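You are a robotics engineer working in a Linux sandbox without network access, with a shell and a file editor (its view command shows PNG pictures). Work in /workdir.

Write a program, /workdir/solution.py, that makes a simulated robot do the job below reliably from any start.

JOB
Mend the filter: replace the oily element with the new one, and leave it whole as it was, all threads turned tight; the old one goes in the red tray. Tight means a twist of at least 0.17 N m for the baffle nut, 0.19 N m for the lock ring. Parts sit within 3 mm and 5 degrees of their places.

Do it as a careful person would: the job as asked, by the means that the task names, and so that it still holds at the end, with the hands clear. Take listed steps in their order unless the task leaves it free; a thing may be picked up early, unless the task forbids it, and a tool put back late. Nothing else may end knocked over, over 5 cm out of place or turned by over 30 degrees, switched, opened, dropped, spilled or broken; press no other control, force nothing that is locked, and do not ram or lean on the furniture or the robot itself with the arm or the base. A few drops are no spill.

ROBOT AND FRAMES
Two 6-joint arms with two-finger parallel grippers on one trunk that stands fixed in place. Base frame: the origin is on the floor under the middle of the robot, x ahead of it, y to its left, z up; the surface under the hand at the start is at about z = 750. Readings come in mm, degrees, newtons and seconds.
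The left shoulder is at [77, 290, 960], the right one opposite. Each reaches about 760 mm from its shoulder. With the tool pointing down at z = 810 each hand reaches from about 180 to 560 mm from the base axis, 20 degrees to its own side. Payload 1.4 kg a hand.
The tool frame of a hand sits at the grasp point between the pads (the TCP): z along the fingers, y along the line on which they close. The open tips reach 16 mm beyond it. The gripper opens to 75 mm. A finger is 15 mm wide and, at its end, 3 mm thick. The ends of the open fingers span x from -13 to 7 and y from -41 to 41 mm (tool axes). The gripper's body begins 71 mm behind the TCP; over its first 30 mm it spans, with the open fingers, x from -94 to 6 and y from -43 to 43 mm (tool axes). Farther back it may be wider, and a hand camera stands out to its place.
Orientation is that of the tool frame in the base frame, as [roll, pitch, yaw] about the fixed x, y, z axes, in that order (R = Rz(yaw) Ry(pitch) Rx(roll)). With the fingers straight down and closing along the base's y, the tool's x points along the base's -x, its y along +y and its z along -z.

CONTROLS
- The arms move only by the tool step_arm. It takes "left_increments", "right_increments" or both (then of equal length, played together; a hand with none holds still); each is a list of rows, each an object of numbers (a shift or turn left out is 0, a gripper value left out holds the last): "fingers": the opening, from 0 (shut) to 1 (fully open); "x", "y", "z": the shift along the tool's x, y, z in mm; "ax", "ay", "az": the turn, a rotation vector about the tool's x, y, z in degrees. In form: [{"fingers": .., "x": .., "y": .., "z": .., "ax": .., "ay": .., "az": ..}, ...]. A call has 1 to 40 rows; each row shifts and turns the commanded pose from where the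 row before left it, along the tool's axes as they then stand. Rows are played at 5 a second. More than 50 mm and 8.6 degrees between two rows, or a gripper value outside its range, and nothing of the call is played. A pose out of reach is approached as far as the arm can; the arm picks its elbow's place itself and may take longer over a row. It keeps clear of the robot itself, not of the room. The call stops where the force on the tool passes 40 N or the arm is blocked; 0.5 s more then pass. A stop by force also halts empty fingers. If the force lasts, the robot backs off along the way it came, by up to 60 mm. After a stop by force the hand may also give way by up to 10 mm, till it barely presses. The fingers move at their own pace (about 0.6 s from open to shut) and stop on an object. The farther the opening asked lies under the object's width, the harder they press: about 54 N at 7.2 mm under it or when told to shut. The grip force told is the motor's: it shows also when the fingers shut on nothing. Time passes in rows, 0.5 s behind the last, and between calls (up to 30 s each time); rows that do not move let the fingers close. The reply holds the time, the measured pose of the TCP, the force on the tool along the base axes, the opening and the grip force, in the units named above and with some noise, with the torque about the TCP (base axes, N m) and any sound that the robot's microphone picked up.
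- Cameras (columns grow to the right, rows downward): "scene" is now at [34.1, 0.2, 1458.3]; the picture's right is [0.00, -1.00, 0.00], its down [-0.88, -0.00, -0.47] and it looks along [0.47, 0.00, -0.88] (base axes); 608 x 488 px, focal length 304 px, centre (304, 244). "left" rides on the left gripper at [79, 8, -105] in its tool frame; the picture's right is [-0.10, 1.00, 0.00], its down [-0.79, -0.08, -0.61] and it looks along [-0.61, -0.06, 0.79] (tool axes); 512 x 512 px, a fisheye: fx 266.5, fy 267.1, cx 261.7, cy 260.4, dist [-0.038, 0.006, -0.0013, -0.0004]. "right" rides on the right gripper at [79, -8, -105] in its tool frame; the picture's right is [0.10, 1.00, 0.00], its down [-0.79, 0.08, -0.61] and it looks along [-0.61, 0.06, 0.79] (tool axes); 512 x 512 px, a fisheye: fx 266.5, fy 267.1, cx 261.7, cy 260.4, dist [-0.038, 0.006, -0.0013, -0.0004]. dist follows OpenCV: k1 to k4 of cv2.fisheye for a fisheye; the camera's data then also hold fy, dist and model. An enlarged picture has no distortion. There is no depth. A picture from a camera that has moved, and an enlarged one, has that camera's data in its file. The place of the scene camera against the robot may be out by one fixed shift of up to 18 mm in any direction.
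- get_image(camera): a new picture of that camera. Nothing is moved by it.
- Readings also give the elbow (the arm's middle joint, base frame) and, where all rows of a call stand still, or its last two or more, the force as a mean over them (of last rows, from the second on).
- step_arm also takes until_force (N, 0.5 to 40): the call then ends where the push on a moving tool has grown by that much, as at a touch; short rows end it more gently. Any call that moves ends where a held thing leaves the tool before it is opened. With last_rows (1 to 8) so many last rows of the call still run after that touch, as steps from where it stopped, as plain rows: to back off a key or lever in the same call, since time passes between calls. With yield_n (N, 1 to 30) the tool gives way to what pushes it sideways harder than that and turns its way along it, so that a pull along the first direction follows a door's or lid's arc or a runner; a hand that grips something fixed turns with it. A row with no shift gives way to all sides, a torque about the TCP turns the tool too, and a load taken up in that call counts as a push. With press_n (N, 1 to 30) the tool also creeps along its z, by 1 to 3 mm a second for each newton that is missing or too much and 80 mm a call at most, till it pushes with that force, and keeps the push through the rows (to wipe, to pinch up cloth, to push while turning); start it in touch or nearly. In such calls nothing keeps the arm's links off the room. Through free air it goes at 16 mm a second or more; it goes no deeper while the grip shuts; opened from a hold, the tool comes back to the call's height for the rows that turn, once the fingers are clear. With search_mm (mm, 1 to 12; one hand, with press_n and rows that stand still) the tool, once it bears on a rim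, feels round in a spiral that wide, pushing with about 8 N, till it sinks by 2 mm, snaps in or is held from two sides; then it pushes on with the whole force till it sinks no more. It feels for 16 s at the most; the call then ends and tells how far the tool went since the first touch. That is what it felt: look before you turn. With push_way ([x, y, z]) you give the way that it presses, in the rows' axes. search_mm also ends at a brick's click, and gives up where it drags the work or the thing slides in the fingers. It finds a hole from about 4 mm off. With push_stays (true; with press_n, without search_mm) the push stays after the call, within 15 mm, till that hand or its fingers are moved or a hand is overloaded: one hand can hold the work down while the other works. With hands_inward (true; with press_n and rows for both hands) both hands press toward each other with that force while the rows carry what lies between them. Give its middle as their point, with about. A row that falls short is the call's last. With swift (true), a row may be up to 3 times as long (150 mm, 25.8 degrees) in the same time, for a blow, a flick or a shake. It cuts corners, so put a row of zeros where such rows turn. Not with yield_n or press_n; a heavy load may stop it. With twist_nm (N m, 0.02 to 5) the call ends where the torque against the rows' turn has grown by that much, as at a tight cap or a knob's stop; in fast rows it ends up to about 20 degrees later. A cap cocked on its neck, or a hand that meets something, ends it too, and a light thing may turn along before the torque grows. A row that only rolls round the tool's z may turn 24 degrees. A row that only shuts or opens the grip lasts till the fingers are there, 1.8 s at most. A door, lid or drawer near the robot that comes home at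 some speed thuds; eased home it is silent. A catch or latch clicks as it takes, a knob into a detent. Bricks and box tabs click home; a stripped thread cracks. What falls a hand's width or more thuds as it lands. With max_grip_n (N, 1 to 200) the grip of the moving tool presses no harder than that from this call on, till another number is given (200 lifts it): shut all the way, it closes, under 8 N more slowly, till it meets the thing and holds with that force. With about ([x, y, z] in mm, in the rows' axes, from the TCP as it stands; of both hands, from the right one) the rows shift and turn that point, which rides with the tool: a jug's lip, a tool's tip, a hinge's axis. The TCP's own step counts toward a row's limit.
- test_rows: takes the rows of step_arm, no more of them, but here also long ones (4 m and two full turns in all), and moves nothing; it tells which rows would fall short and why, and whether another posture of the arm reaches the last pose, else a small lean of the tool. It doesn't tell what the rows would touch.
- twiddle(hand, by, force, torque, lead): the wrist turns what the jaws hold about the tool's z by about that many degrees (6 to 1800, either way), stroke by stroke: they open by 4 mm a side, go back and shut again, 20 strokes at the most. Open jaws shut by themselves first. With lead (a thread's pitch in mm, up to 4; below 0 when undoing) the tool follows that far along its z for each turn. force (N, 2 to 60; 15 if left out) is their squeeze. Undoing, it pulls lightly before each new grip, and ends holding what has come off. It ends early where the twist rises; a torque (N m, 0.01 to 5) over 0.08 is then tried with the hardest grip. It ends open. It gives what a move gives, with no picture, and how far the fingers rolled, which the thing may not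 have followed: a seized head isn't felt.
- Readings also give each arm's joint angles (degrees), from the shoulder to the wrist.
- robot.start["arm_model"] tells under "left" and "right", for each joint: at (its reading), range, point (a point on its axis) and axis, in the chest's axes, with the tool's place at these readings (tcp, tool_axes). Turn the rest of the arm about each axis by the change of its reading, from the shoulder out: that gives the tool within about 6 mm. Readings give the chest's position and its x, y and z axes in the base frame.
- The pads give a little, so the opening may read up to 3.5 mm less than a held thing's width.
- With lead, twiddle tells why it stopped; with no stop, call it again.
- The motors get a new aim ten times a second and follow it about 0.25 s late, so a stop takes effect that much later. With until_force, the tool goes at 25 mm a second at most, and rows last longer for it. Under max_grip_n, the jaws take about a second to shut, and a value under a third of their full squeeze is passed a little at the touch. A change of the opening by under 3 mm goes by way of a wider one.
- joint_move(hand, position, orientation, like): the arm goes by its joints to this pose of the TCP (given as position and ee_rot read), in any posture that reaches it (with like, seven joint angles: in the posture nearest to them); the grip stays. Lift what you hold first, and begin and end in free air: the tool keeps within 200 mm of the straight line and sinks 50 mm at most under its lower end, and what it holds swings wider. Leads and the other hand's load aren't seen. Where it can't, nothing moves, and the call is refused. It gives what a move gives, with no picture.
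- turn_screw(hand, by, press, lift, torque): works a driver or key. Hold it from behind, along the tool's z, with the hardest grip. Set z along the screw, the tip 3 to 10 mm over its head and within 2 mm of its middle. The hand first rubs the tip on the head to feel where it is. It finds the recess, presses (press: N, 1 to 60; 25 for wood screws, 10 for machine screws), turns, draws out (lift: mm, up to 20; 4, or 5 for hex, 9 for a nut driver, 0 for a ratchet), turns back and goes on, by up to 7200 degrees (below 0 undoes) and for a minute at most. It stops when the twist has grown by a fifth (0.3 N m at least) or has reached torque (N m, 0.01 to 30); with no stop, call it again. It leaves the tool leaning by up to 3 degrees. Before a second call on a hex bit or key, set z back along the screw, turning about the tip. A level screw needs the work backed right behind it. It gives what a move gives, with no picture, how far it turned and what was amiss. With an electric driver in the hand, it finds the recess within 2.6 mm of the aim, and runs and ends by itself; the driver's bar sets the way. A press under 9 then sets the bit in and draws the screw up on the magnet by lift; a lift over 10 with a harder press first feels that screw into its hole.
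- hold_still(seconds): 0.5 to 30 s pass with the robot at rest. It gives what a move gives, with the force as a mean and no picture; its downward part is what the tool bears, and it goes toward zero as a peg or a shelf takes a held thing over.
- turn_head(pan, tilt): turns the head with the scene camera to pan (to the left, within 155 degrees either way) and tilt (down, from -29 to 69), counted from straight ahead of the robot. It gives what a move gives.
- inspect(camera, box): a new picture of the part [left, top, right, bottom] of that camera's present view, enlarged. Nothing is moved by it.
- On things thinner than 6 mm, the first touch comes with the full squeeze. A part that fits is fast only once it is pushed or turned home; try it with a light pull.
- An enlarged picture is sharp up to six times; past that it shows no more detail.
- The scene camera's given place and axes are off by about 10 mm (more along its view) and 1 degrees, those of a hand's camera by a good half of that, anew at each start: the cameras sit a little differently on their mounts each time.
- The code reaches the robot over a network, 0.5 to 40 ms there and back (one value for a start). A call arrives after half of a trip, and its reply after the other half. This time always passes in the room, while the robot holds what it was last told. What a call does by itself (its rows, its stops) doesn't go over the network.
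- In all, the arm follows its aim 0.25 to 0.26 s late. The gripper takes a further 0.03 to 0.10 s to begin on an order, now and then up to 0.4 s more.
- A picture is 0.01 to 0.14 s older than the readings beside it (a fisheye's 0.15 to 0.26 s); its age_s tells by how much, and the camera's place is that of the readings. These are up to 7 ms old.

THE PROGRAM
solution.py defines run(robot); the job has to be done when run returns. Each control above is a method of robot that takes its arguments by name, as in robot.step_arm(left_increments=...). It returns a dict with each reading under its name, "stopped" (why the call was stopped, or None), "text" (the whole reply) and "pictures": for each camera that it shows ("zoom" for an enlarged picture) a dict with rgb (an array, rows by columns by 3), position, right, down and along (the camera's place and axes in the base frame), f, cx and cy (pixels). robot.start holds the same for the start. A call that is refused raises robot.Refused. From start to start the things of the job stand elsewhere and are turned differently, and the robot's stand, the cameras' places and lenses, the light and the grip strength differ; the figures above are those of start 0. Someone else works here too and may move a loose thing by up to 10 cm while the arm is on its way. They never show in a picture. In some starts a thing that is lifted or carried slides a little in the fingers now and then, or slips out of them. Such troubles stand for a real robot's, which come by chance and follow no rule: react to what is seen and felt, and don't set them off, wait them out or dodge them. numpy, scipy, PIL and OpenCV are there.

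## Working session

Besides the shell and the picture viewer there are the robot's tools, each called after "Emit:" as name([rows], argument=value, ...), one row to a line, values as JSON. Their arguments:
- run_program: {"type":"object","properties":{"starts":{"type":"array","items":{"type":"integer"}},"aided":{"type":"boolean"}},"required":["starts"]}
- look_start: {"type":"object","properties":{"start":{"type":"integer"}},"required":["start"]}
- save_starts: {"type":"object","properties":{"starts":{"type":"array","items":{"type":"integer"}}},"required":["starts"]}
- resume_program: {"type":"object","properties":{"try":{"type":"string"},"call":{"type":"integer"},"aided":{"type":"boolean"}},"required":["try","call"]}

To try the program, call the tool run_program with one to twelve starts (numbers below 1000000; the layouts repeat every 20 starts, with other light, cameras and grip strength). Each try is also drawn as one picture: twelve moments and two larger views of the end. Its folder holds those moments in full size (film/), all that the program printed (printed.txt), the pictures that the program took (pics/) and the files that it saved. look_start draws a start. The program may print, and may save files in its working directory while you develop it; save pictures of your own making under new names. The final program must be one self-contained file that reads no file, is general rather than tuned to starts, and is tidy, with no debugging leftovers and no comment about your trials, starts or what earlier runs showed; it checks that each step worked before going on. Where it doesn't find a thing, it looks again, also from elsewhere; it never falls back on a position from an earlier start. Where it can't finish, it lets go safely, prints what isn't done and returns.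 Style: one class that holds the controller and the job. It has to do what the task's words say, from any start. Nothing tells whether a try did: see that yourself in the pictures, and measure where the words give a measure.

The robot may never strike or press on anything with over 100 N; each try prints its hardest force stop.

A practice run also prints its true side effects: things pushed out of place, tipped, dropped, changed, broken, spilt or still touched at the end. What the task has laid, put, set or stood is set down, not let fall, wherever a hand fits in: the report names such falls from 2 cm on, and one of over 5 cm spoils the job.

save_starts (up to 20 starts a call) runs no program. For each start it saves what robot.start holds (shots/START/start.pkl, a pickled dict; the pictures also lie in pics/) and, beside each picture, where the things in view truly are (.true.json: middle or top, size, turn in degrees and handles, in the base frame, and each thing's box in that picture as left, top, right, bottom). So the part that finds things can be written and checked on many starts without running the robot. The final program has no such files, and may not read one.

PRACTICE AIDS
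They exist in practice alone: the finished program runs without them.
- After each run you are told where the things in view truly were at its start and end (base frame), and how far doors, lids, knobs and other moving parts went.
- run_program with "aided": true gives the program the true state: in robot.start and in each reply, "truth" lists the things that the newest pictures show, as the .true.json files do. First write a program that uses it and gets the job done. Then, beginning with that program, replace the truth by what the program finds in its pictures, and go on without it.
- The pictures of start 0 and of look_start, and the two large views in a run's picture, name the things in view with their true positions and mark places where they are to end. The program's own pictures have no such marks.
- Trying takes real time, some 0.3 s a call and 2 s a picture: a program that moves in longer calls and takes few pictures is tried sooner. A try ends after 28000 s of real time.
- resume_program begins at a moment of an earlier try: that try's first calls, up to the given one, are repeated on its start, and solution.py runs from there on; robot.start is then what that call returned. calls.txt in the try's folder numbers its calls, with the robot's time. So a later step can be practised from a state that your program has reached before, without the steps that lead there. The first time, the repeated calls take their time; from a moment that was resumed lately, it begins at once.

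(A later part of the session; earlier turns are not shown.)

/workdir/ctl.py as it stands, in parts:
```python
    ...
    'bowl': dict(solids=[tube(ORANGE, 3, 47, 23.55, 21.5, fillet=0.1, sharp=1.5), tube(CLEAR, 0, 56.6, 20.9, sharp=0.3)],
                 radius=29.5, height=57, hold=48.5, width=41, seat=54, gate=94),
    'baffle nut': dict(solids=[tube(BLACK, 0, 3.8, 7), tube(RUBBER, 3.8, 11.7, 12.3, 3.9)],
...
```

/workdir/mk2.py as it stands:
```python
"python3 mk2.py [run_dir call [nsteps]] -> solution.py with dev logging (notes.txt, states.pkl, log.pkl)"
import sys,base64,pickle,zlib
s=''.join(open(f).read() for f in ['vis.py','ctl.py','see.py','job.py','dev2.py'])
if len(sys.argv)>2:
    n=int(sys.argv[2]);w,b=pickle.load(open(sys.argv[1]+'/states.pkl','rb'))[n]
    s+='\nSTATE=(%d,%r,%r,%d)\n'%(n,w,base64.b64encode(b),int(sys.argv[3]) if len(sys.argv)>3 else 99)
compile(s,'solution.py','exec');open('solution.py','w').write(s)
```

View /workdir/runs/024_start0/film.png

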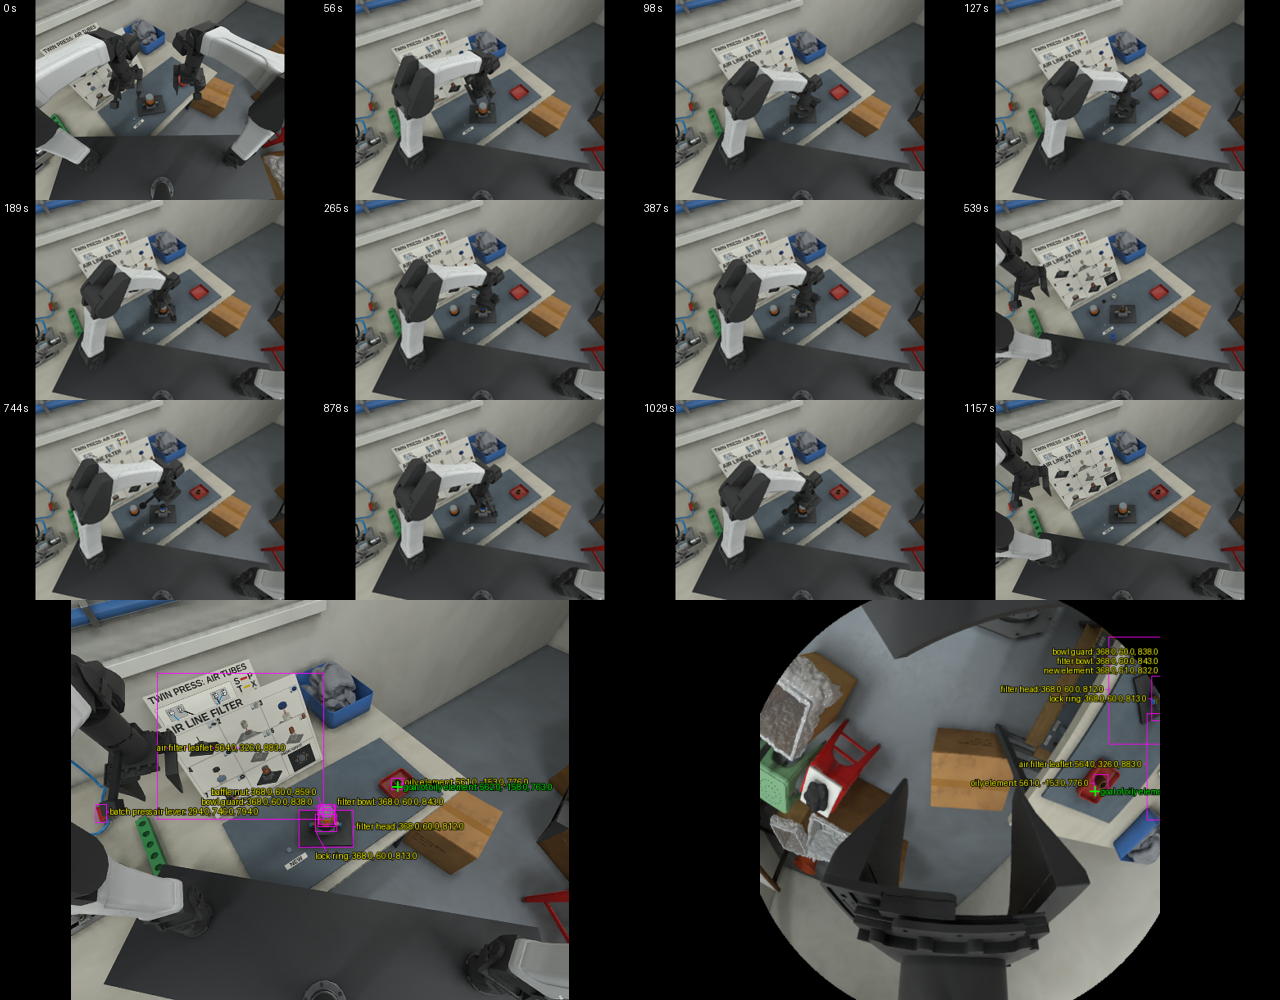

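```bash
cd /workdir && sed -i 's/hold=48.5/hold=49.5/' ctl.py && python3 mk2.py
```

```text
(no output)
```

Emit:
run_program(starts=[9,11,13,2,15,19], aided=true)

```text
start 9: the program ran to its end; ended at 675 s after 287 calls; force stops 0; side effects: none; picture: runs/025_start9/film.png
truly, at the start (base frame, mm): filter head middle [488.0, 50.0, 812.0], turned 2.0 degrees; new element middle [420.0, 181.0, 772.0], turned 89.0 degrees; filter bowl middle [488.0, 50.0, 843.0], turned 2.0 degrees; bowl guard middle [488.0, 50.0, 838.0], turned 2.0 degrees; baffle nut middle [488.0, 50.0, 859.0], turned 2.0 degrees; lock ring middle [488.0, 50.0, 813.0], turned 2.0 degrees; red tray top [630.0, -161.0, 763.0], turned -45.0 degrees; filter kit board middle [510.0, 30.0, 757.0], turned -45.0 degrees; air filter leaflet middle [686.0, 304.0, 883.0], turned -45.0 degrees; scrap tray middle [630.0, -161.0, 771.0], turned -45.0 degrees
truly, at the end (base frame, mm): filter head middle [489.0, 50.0, 812.0], turned 2.0 degrees; new element middle [420.0, 181.0, 772.0], turned 89.0 degrees; baffle middle [499.0, 202.0, 763.0], turned 20.0 degrees; filter bowl middle [310.0, 211.0, 789.0], turned 13.0 degrees; bowl guard middle [310.0, 211.0, 784.0], turned 13.0 degrees; baffle nut middle [334.0, 46.0, 765.0], turned -158.0 degrees; lock ring middle [310.0, 211.0, 769.0], turned -136.0 degrees; oily element middle [637.0, -157.0, 776.0], turned 1.0 degrees; red tray top [630.0, -161.0, 763.0], turned -45.0 degrees; batch press air lever middle [400.0, 711.0, 794.0], turned to 0.0 degrees (shut 90.0, open 0.0)
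truly, parts that move: batch press air lever turns from 90 (shut) to 0 (open) degrees: 0 at the start, 0 to 0 on the way, 0 at the end; batch press trigger slides from 0 (shut) to 3 (open) mm: -0 at the start, -0 to -0 on the way, -0 at the end
280 Trying again: the right hand cannot reach [ 651. -165.  842.].
284 Stopped: the right hand fell short (out of reach). Not done: put the oily element in the red tray; put in the new element; put the baffle back; put the baffle nut back; tighten the baffle nut; put back the bowl with its guard and ring; tighten the lock ring.

start 11: the program ran to its end; ended at 675 s after 312 calls; force stops 0; side effects: none; picture: runs/025_start11/film.png
truly, at the start (base frame, mm): filter head middle [372.0, 254.0, 812.0], turned -21.0 degrees; new element middle [202.0, 387.0, 772.0], turned 72.0 degrees; baffle middle [372.0, 254.0, 849.0], turned -21.0 degrees; filter bowl middle [372.0, 254.0, 843.0], turned -21.0 degrees; bowl guard middle [372.0, 254.0, 838.0], turned -21.0 degrees; baffle nut middle [372.0, 254.0, 859.0], turned -21.0 degrees; lock ring middle [372.0, 254.0, 813.0], turned -21.0 degrees; red tray top [483.0, 5.0, 763.0], turned -43.0 degrees; filter kit board middle [357.0, 193.0, 757.0], turned -43.0 degrees; scrap tray middle [483.0, 5.0, 771.0], turned -43.0 degrees; air filter leaflet middle [544.0, 445.0, 883.0], turned -45.0 degrees
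truly, at the end (base frame, mm): filter head middle [372.0, 254.0, 812.0], turned -21.0 degrees; new element middle [202.0, 387.0, 772.0], turned 72.0 degrees; baffle middle [255.0, 148.0, 763.0], turned -78.0 degrees; filter bowl middle [340.0, 84.0, 789.0], turned -50.0 degrees; bowl guard middle [340.0, 84.0, 784.0], turned -50.0 degrees; baffle nut middle [305.0, 395.0, 765.0], turned -135.0 degrees; lock ring middle [339.0, 84.0, 769.0], turned 165.0 degrees; oily element middle [484.0, 5.0, 776.0], turned 28.0 degrees; red tray top [483.0, 5.0, 763.0], turned -43.0 degrees; air filter leaflet middle [544.0, 445.0, 883.0], turned -45.0 degrees; filter kit board middle [357.0, 193.0, 757.0], turned -43.0 degrees
248 Trying again: the left hand fell short (out of reach).
257 Trying again: the left hand fell short (out of reach).
266 Trying again: the left hand fell short (out of reach).
275 Trying again: the left hand fell short (out of reach).
284 Trying again: the left hand fell short (out of reach).
293 Trying again: the left hand fell short (out of reach).
302 Trying again: the left hand fell short (out of reach).
309 Stopped: the new element could not be brought to its place. Not done: put in the new element; put the baffle back; put the baffle nut back; tighten the baffle nut; put back the bowl with its guard and ring; tighten the lock ring.

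start 13: the program ran to its end; ended at 634 s after 291 calls; force stops 0; side effects: none; picture: runs/025_start13/film.png
truly, at the start (base frame, mm): filter head middle [458.0, -122.0, 812.0], turned -50.0 degrees; new element middle [506.0, 45.0, 772.0], turned 13.0 degrees; filter bowl middle [458.0, -122.0, 843.0], turned -50.0 degrees; bowl guard middle [458.0, -122.0, 838.0], turned -50.0 degrees; lock ring middle [458.0, -122.0, 813.0], turned -50.0 degrees; red tray top [584.0, -256.0, 763.0], turned -47.0 degrees; filter kit board middle [470.0, -61.0, 757.0], turned -47.0 degrees; scrap tray middle [584.0, -256.0, 771.0], turned -47.0 degrees; air filter leaflet middle [580.0, 268.0, 883.0], turned -45.0 degrees
truly, at the end (base frame, mm): filter head middle [458.0, -122.0, 812.0], turned -50.0 degrees; new element middle [506.0, 45.0, 772.0], turned 13.0 degrees; baffle middle [247.0, -3.0, 763.0], turned -15.0 degrees; filter bowl middle [373.0, 28.0, 789.0], turned -27.0 degrees; bowl guard middle [373.0, 28.0, 784.0], turned -27.0 degrees; baffle nut middle [318.0, -58.0, 765.0], turned 174.0 degrees; lock ring middle [373.0, 28.0, 769.0], turned -172.0 degrees; oily element middle [458.0, -122.0, 832.0], turned -50.0 degrees; red tray top [584.0, -256.0, 763.0], turned -47.0 degrees; batch press air lever middle [294.0, 676.0, 794.0], turned to 0.0 degrees (shut 90.0, open 0.0); air filter leaflet middle [580.0, 268.0, 883.0], turned -45.0 degrees; scrap tray middle [584.0, -256.0, 771.0], turned -47.0 degrees
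truly, parts that move: batch press air lever turns from 90 (shut) to 0 (open) degrees: 0 at the start, 0 to 0 on the way, 0 at the end
231 Trying again: the baffle does not stand where it was put.
239 Trying again: the baffle is not where it was.
248 Trying again: the baffle is not where it was.
257 Trying again: the baffle is not where it was.
266 Trying again: the baffle is not where it was.
274 Trying again: the baffle is not where it was.
283 Trying again: the baffle is not where it was.
288 Stopped: the baffle could not be brought to its place. Not done: take off the baffle; put the oily element in the red tray; put in the new element; put the baffle back; put the baffle nut back; tighten the baffle nut; put back the bowl with its guard and ring; tighten the lock ring.

start 2: the program ran to its end; ended at 611 s after 258 calls; force stops 0; side effects: none; picture: runs/025_start2/film.png
truly, at the start (base frame, mm): filter head middle [310.0, 142.0, 812.0], turned -42.0 degrees; new element middle [209.0, 258.0, 772.0], turned 43.0 degrees; baffle middle [310.0, 142.0, 849.0], turned -42.0 degrees; filter bowl middle [310.0, 142.0, 843.0], turned -42.0 degrees; bowl guard middle [310.0, 142.0, 838.0], turned -42.0 degrees; baffle nut middle [310.0, 142.0, 859.0], turned -42.0 degrees; lock ring middle [310.0, 142.0, 813.0], turned -42.0 degrees; red tray top [448.0, -56.0, 763.0], turned -45.0 degrees; filter kit board middle [329.0, 135.0, 757.0], turned -45.0 degrees; scrap tray middle [448.0, -56.0, 771.0], turned -45.0 degrees; air filter leaflet middle [509.0, 410.0, 883.0], turned -45.0 degrees
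truly, at the end (base frame, mm): filter head middle [310.0, 142.0, 812.0], turned -42.0 degrees; new element middle [209.0, 257.0, 772.0], turned 43.0 degrees; baffle middle [314.0, 301.0, 763.0], turned -11.0 degrees; filter bowl middle [480.0, 120.0, 789.0], turned -34.0 degrees; bowl guard middle [480.0, 120.0, 784.0], turned -34.0 degrees; baffle nut middle [317.0, -15.0, 765.0], turned 146.0 degrees; lock ring middle [479.0, 120.0, 769.0], turned 180.0 degrees; oily element middle [450.0, -57.0, 776.0], turned 22.0 degrees; red tray top [448.0, -56.0, 763.0], turned -45.0 degrees; air filter leaflet middle [509.0, 410.0, 883.0], turned -45.0 degrees; filter kit board middle [329.0, 135.0, 757.0], turned -45.0 degrees; piping chart middle [628.0, 572.0, 867.0], turned -45.0 degrees
252 Trying again: the left hand fell short (out of reach).
255 Stopped: the left hand fell short (out of reach). Not done: put in the new element; put the baffle back; put the baffle nut back; tighten the baffle nut; put back the bowl with its guard and ring; tighten the lock ring.

start 15: the program ran to its end; ended at 1269 s after 580 calls; force stops 0; side effects: none; picture: runs/025_start15/film.png
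truly, at the start (base frame, mm): filter head middle [443.0, 98.0, 812.0], turned -99.0 degrees; new element middle [572.0, 162.0, 772.0], turned 44.0 degrees; filter bowl middle [443.0, 98.0, 843.0], turned -99.0 degrees; bowl guard middle [443.0, 98.0, 838.0], turned -99.0 degrees; lock ring middle [443.0, 98.0, 813.0], turned -99.0 degrees; red tray top [577.0, -96.0, 763.0], turned -46.0 degrees; filter kit board middle [461.0, 97.0, 757.0], turned -46.0 degrees; air filter leaflet middle [650.0, 339.0, 883.0], turned -45.0 degrees; scrap tray middle [577.0, -96.0, 771.0], turned -46.0 degrees
truly, at the end (base frame, mm): filter head middle [444.0, 98.0, 812.0], turned -99.0 degrees; new element middle [444.0, 98.0, 832.0], turned 31.0 degrees; baffle middle [444.0, 98.0, 849.0], turned -101.0 degrees; filter bowl middle [444.0, 98.0, 843.0], turned -99.0 degrees; bowl guard middle [444.0, 98.0, 838.0], turned -99.0 degrees; baffle nut middle [444.0, 98.0, 859.0], turned 78.0 degrees; lock ring middle [444.0, 98.0, 813.0], turned 124.0 degrees; oily element middle [578.0, -91.0, 776.0], turned -99.0 degrees; red tray top [577.0, -96.0, 763.0], turned -46.0 degrees; air filter leaflet middle [650.0, 339.0, 883.0], turned -45.0 degrees; batch press air lever middle [365.0, 746.0, 794.0], turned to 0.0 degrees (shut 90.0, open 0.0); filter kit board middle [461.0, 97.0, 757.0], turned -46.0 degrees
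truly, parts that move: batch press air lever turns from 90 (shut) to 0 (open) degrees: 0 at the start, 0 to 0 on the way, 0 at the end; batch press trigger slides from 0 (shut) to 3 (open) mm: -0 at the start, -0 to -0 on the way, -0 at the end
286 Trying again: the new element is not where it was.
294 Trying again: the new element is not where it was.
302 Trying again: the new element is not where it was.
310 Trying again: the new element is not where it was.
318 Trying again: the new element is not where it was.
490 The baffle nut is tight: 0.45 N m at the wrist.
575 The lock ring is tight: 0.42 N m at the wrist.
576 The filter has its new element and is closed tight; the oily one is in the red tray.

start 19: the program ran to its end; ended at 1179 s after 542 calls; force stops 0; side effects: none; picture: runs/025_start19/film.png
truly, at the start (base frame, mm): filter head middle [435.0, 264.0, 812.0], turned -61.0 degrees; new element middle [324.0, 152.0, 772.0], turned -107.0 degrees; baffle middle [435.0, 264.0, 849.0], turned -61.0 degrees; filter bowl middle [435.0, 264.0, 843.0], turned -61.0 degrees; bowl guard middle [435.0, 264.0, 838.0], turned -61.0 degrees; baffle nut middle [435.0, 264.0, 859.0], turned -61.0 degrees; lock ring middle [435.0, 264.0, 813.0], turned -61.0 degrees; red tray top [548.0, -10.0, 763.0], turned -46.0 degrees; filter kit board middle [430.0, 182.0, 757.0], turned -46.0 degrees; scrap tray middle [548.0, -10.0, 771.0], turned -46.0 degrees; air filter leaflet middle [615.0, 445.0, 883.0], turned -45.0 degrees
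truly, at the end (base frame, mm): filter head middle [436.0, 263.0, 812.0], turned -61.0 degrees; new element middle [435.0, 263.0, 832.0], turned -82.0 degrees; baffle middle [435.0, 264.0, 849.0], turned -38.0 degrees; filter bowl middle [435.0, 263.0, 843.0], turned -61.0 degrees; bowl guard middle [436.0, 263.0, 838.0], turned -60.0 degrees; baffle nut middle [436.0, 263.0, 859.0], turned 124.0 degrees; lock ring middle [436.0, 263.0, 813.0], turned 158.0 degrees; oily element middle [553.0, -11.0, 776.0], turned -62.0 degrees; red tray top [548.0, -10.0, 763.0], turned -46.0 degrees; filter kit board middle [430.0, 182.0, 757.0], turned -46.0 degrees; air filter leaflet middle [615.0, 445.0, 883.0], turned -45.0 degrees
89 Trying again: the fingers missed the bowl.
254 Trying again: the oily element is not where it was.
286 Trying again: the new element is not where it was.
451 The baffle nut is tight: 0.44 N m at the wrist.
537 The lock ring is tight: 0.42 N m at the wrist.
538 The filter has its new element and is closed tight; the oily one is in the red tray.
```

```bash
cd /workdir
grep -h -m2 "says" runs/025_start{9,11,2}/notes.txt | cut -c1-420; echo; tail -12 runs/025_start9/notes.txt | cut -c1-170; echo; grep -A8 "held baffle \[" runs/025_start13/notes.txt | head -12 | cut -c1-170; echo; grep -A7 "STEP put in the new" runs/025_start15/notes.txt | cut -c1-170; echo; grep -B3 -A1 "PRINT Trying" runs/025_start19/notes.txt | cut -c1-170; tail -8 runs/025_start2/notes.txt | cut -c1-200
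```

```text
283 step_arm says: right hand out of reach, approached as far as the arm can: row 28 (row 28: the arm would meet the robot's body; short by 27.0 mm and 3.0 degrees)
247 step_arm says: left hand out of reach, approached as far as the arm can: row 33 (row 33: the arm would meet the robot's body; short by 11.0 mm and 1.0 degrees)
256 step_arm says: left hand out of reach, approached as far as the arm can: row 6 (row 6: the arm would meet the robot's body; short by 15.0 mm and 1.0 degrees)
251 step_arm says: left hand out of reach, approached as far as the arm can: row 37 (row 37: the arm would meet the robot's body; short by 7.0 mm and 0.0 degrees)
254 step_arm says: left hand out of reach, approached as far as the arm can: row 19 (row 19: the arm would meet the robot's body; short by 2.0 mm and 4.0 degrees)

258 615s sight right [-0.5  1.  -0.3][-0.   0.1  0.2] 0.82
258 615s calib [-1.2   0.18  0.71  0.03  2.29  0.54] [11.6  3.6  3.2][-0.7  0.1 -0.1] [0.68 0.81 0.17 0.11 0.09 0.12]
263 622s filter right [-0.6 -0.4  0.8][ 0.  -0.  -0.1] 0.82
263 622s level oily element [ 0. -0. 60.][ 0.2 -0.2 -0. ] 0.84 TRUE [488.0, 50.0, 60.0] tilt 0 rel [-1.  0.]
267 636s grip oily element [-0.5  0.   0.4][-0.  -0.1  0. ] 27.00
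271 642s held oily element [0.1 0.1 0.2][ 0.2 -0.4  0. ] 0.83 TRUE [486.0, 48.0, 129.0] tilt 0 rel [-3. -2.] est rel [ -1.5  -0.6 129.2]
274 646s stands tray [ 651.1 -162.   756.7][ -0.   -0.  134.1] 0.73 TRUE [630.0, -161.0, 0.0] tilt 0 rel [ 141. -211.] est rel [ 140.7 -214.    -2.3]
277 650s held oily element [-0.2 -0.3  0. ][-0.1 -0.1  0. ] 0.83 TRUE [634.0, -159.0, 51.0] tilt 1 rel [ 145. -209.] est rel [ 141.3 -214.3   51.2]
279 654s down oily element [ 653.7 -162.   762.7][ 0.1 -0.6 -0.4] [-8.2, -1.8, 2.0]
280 PRINT Trying again: the right hand cannot reach [ 651. -165.  842.].
283 step_arm says: right hand out of reach, approached as far as the arm can: row 28 (row 28: the arm would meet the robot's body; short by 27.0 mm and 3.0 degrees)
284 PRINT Stopped: the right hand fell short (out of reach). Not done: put the oily element in the red tray; put in the new element; put the baffle back; put the baffle n

222 546s held baffle [-0.2 -1.3  0.1][-1.   0.3  0. ] 0.89 TRUE [457.0, -122.0, 131.0] tilt 0 rel [-1.  0.] est rel [  1.2   0.8 131. ]
225 550s held baffle [0.1 0.2 0.1][0.1 0.  0. ] 0.88 TRUE [247.0, -2.0, 37.0] tilt 0 rel [-211.  120.] est rel [-212.3  120.2   38.6]
227 554s down baffle [248.8  -8.9 762. ][  0.1   0.3 165. ] [-2.4, -1.5, 5.7]
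231 559s stands baffle [249.9  -6.7 759. ][ 0. -0.  6.] 0.41 TRUE [247.0, -3.0, 0.0] tilt 0 rel [-211.  119.] est rel [-211.6  120.9    0. ]
231 PRINT Trying again: the baffle does not stand where it was put.
235 563s about baffle [250.   -5.5 759. ][ 0. -0. -0.] 0.93 TRUE [247.0, -3.0, 0.0] tilt 0 rel [-211.  119.] est rel [-211.5  122.2   -0. ]
239 569s stands baffle [250.5  -7.5 759. ][ 0.  -0.  -4.1] 0.17 TRUE [247.0, -3.0, 0.0] tilt 0 rel [-211.  119.] est rel [-211.   120.2   -0. ]
239 PRINT Trying again: the baffle is not where it was.
244 574s about baffle [251.4  -6.4 759. ][ 0. -0. -0.] 0.93 TRUE [247.0, -3.0, 0.0] tilt 0 rel [-211.  119.] est rel [-210.1  121.3   -0. ]
248 579s stands baffle [251.3  -8.3 759. ][ 0. -0.  4.] 0.28 TRUE [247.0, -3.0, 0.0] tilt 0 rel [-211.  119.] est rel [-210.2  119.4   -0. ]

277 658s STEP put in the new element
282 669s stands new element [572.8 166.3 759. ][ 0.  -0.  15.1] 0.49 TRUE [572.0, 162.0, 0.0] tilt 0 rel [129.  64.] est rel [132.2  62.7   0. ]
286 673s stands new element [573.8 166.  759. ][0.  0.  9.2] 0.42 TRUE [572.0, 162.0, 0.0] tilt 0 rel [129.  64.] est rel [133.3  62.4   0. ]
286 PRINT Trying again: the new element is not where it was.
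290 677s about new element [573.6 166.6 759.1][ 0. -0. -0.] 0.99 TRUE [572.0, 162.0, 0.0] tilt 0 rel [129.  64.] est rel [133.   63.    0.1]
294 682s stands new element [575.1 165.8 759.1][ 0.   0.  -5.2] 0.35 TRUE [572.0, 162.0, 0.0] tilt 0 rel [129.  64.] est rel [134.6  62.2   0.1]
294 PRINT Trying again: the new element is not where it was.
298 687s about new element [573.1 166.1 759.1][ 0. -0. -0.] 0.99 TRUE [572.0, 162.0, 0.0] tilt 0 rel [129.  64.] est rel [132.6  62.4   0.1]

82 210s STEP take off the bowl with its guard and ring
87 216s filter left [-0.8 -0.9 -0.9][-0.   0.   0.1] 0.85
87 216s level bowl [-0.  0. 54.][0.  0.1 0. ] 0.82 TRUE [435.0, 263.0, 54.0] tilt 0 rel [0. 0.]
89 PRINT Trying again: the fingers missed the bowl.
93 224s filter left [-0.5  0.6  1.2][-0. -0.  0.] 0.73
--
246 581s down oily element [513.2 122.1 759.4][ -0.2  -0.1 103.2] [0.5, -1.0, 2.4]
250 585s stands oily element [515.  121.4 759. ][-0.  -0.  -5.4] 0.63 TRUE [511.0, 125.0, 0.0] tilt 0 rel [  76. -138.] est rel [  77.2 -139.6    0. ]
254 589s stands oily element [514.5 121.  759. ][-0.  -0.  -1.5] 0.38 TRUE [511.0, 125.0, 0.0] tilt 0 rel [  76. -138.] est rel [  76.6 -140.     0. ]
254 PRINT Trying again: the oily element is not where it was.
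258 594s about oily element [515.1 120.4 758.9][-0. -0.  0.] 0.88 TRUE [511.0, 125.0, 0.0] tilt 0 rel [  76. -138.] est rel [  77.3 -140.5   -0.1]
--
282 636s stands oily element [560.5 -17.8 763.9][ 0.  -0.   6.8] 0.53 TRUE [553.0, -11.0, 4.0] tilt 0 rel [ 118. -274.] est rel [ 122.6 -278.8    4.9]
282 636s STEP put in the new element
286 644s stands new element [324.6 149.3 759. ][ 0.   0.  -9.1] 0.42 TRUE [324.0, 152.0, 0.0] tilt 0 rel [-111. -111.] est rel [-113.3 -111.6    0. ]
286 PRINT Trying again: the new element is not where it was.
290 649s about new element [325.2 147.4 759. ][-0.  0.  0.] 0.93 TRUE [324.0, 152.0, 0.0] tilt 0 rel [-111. -111.] est rel [-112.6 -113.6   -0. ]
244 583s held oily element [ 0.1  0.1 -0.1][0.4 0.2 0. ] 0.81 TRUE [450.0, -57.0, 47.0] tilt 0 rel [ 140. -199.] est rel [ 140.9 -196.9   48.1]
246 587s down oily element [455.5 -62.7 764.1][   0.3   -0.1 -157.5] [5.8, -6.9, 1.3]
250 591s stands oily element [455.4 -62.1 763.1][ 0.  -0.   2.6] 0.69 TRUE [450.0, -57.0, 4.0] tilt 0 rel [ 140. -199.] est rel [ 140.9 -197.2    4.1]
250 591s STEP put in the new element
251 step_arm says: left hand out of reach, approached as far as the arm can: row 37 (row 37: the arm would meet the robot's body; short by 7.0 mm and 0.0 degrees)
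252 PRINT Trying again: the left hand fell short (out of reach).
254 step_arm says: left hand out of reach, approached as far as the arm can: row 19 (row 19: the arm would meet the robot's body; short by 2.0 mm and 4.0 degrees)
255 PRINT Stopped: the left hand fell short (out of reach). Not done: put in the new element; put the baffle back; put the baffle nut back; tighten the baffle nut; put back the bowl with its guard and
```

```bash
cd /workdir && ls && wc -l vis.py ctl.py see.py job.py dev2.py mk2.py off2.py
```

```text
an1.py
an10.py
an11.py
an12.py
an13.py
an14.py
an15.py
an16.py
an17.py
an18.py
an19.py
an2.py
an20.py
an3.py
an4.py
an5.py
an6.py
an7.py
an8.py
an9.py
ctl.py
ctl_old.py
d.pkl
dev.py
dev2.py
e0.py
e1.py
e10.py
e11.py
e2.py
e3.py
e4.py
e5.py
e6.py
e7.py
e8.py
e9.py
fing.pkl
fit0.py
job.py
lib0.py
mk.py
mk2.py
mod0.py
mont.py
off.py
off2.py
pics
runs
see.py
shots
solution.py
start0
v
vis.py
vis_old.py
  347 vis.py
  385 ctl.py
  245 see.py
  374 job.py
   61 dev2.py
    7 mk2.py
   51 off2.py
 1470 total
```

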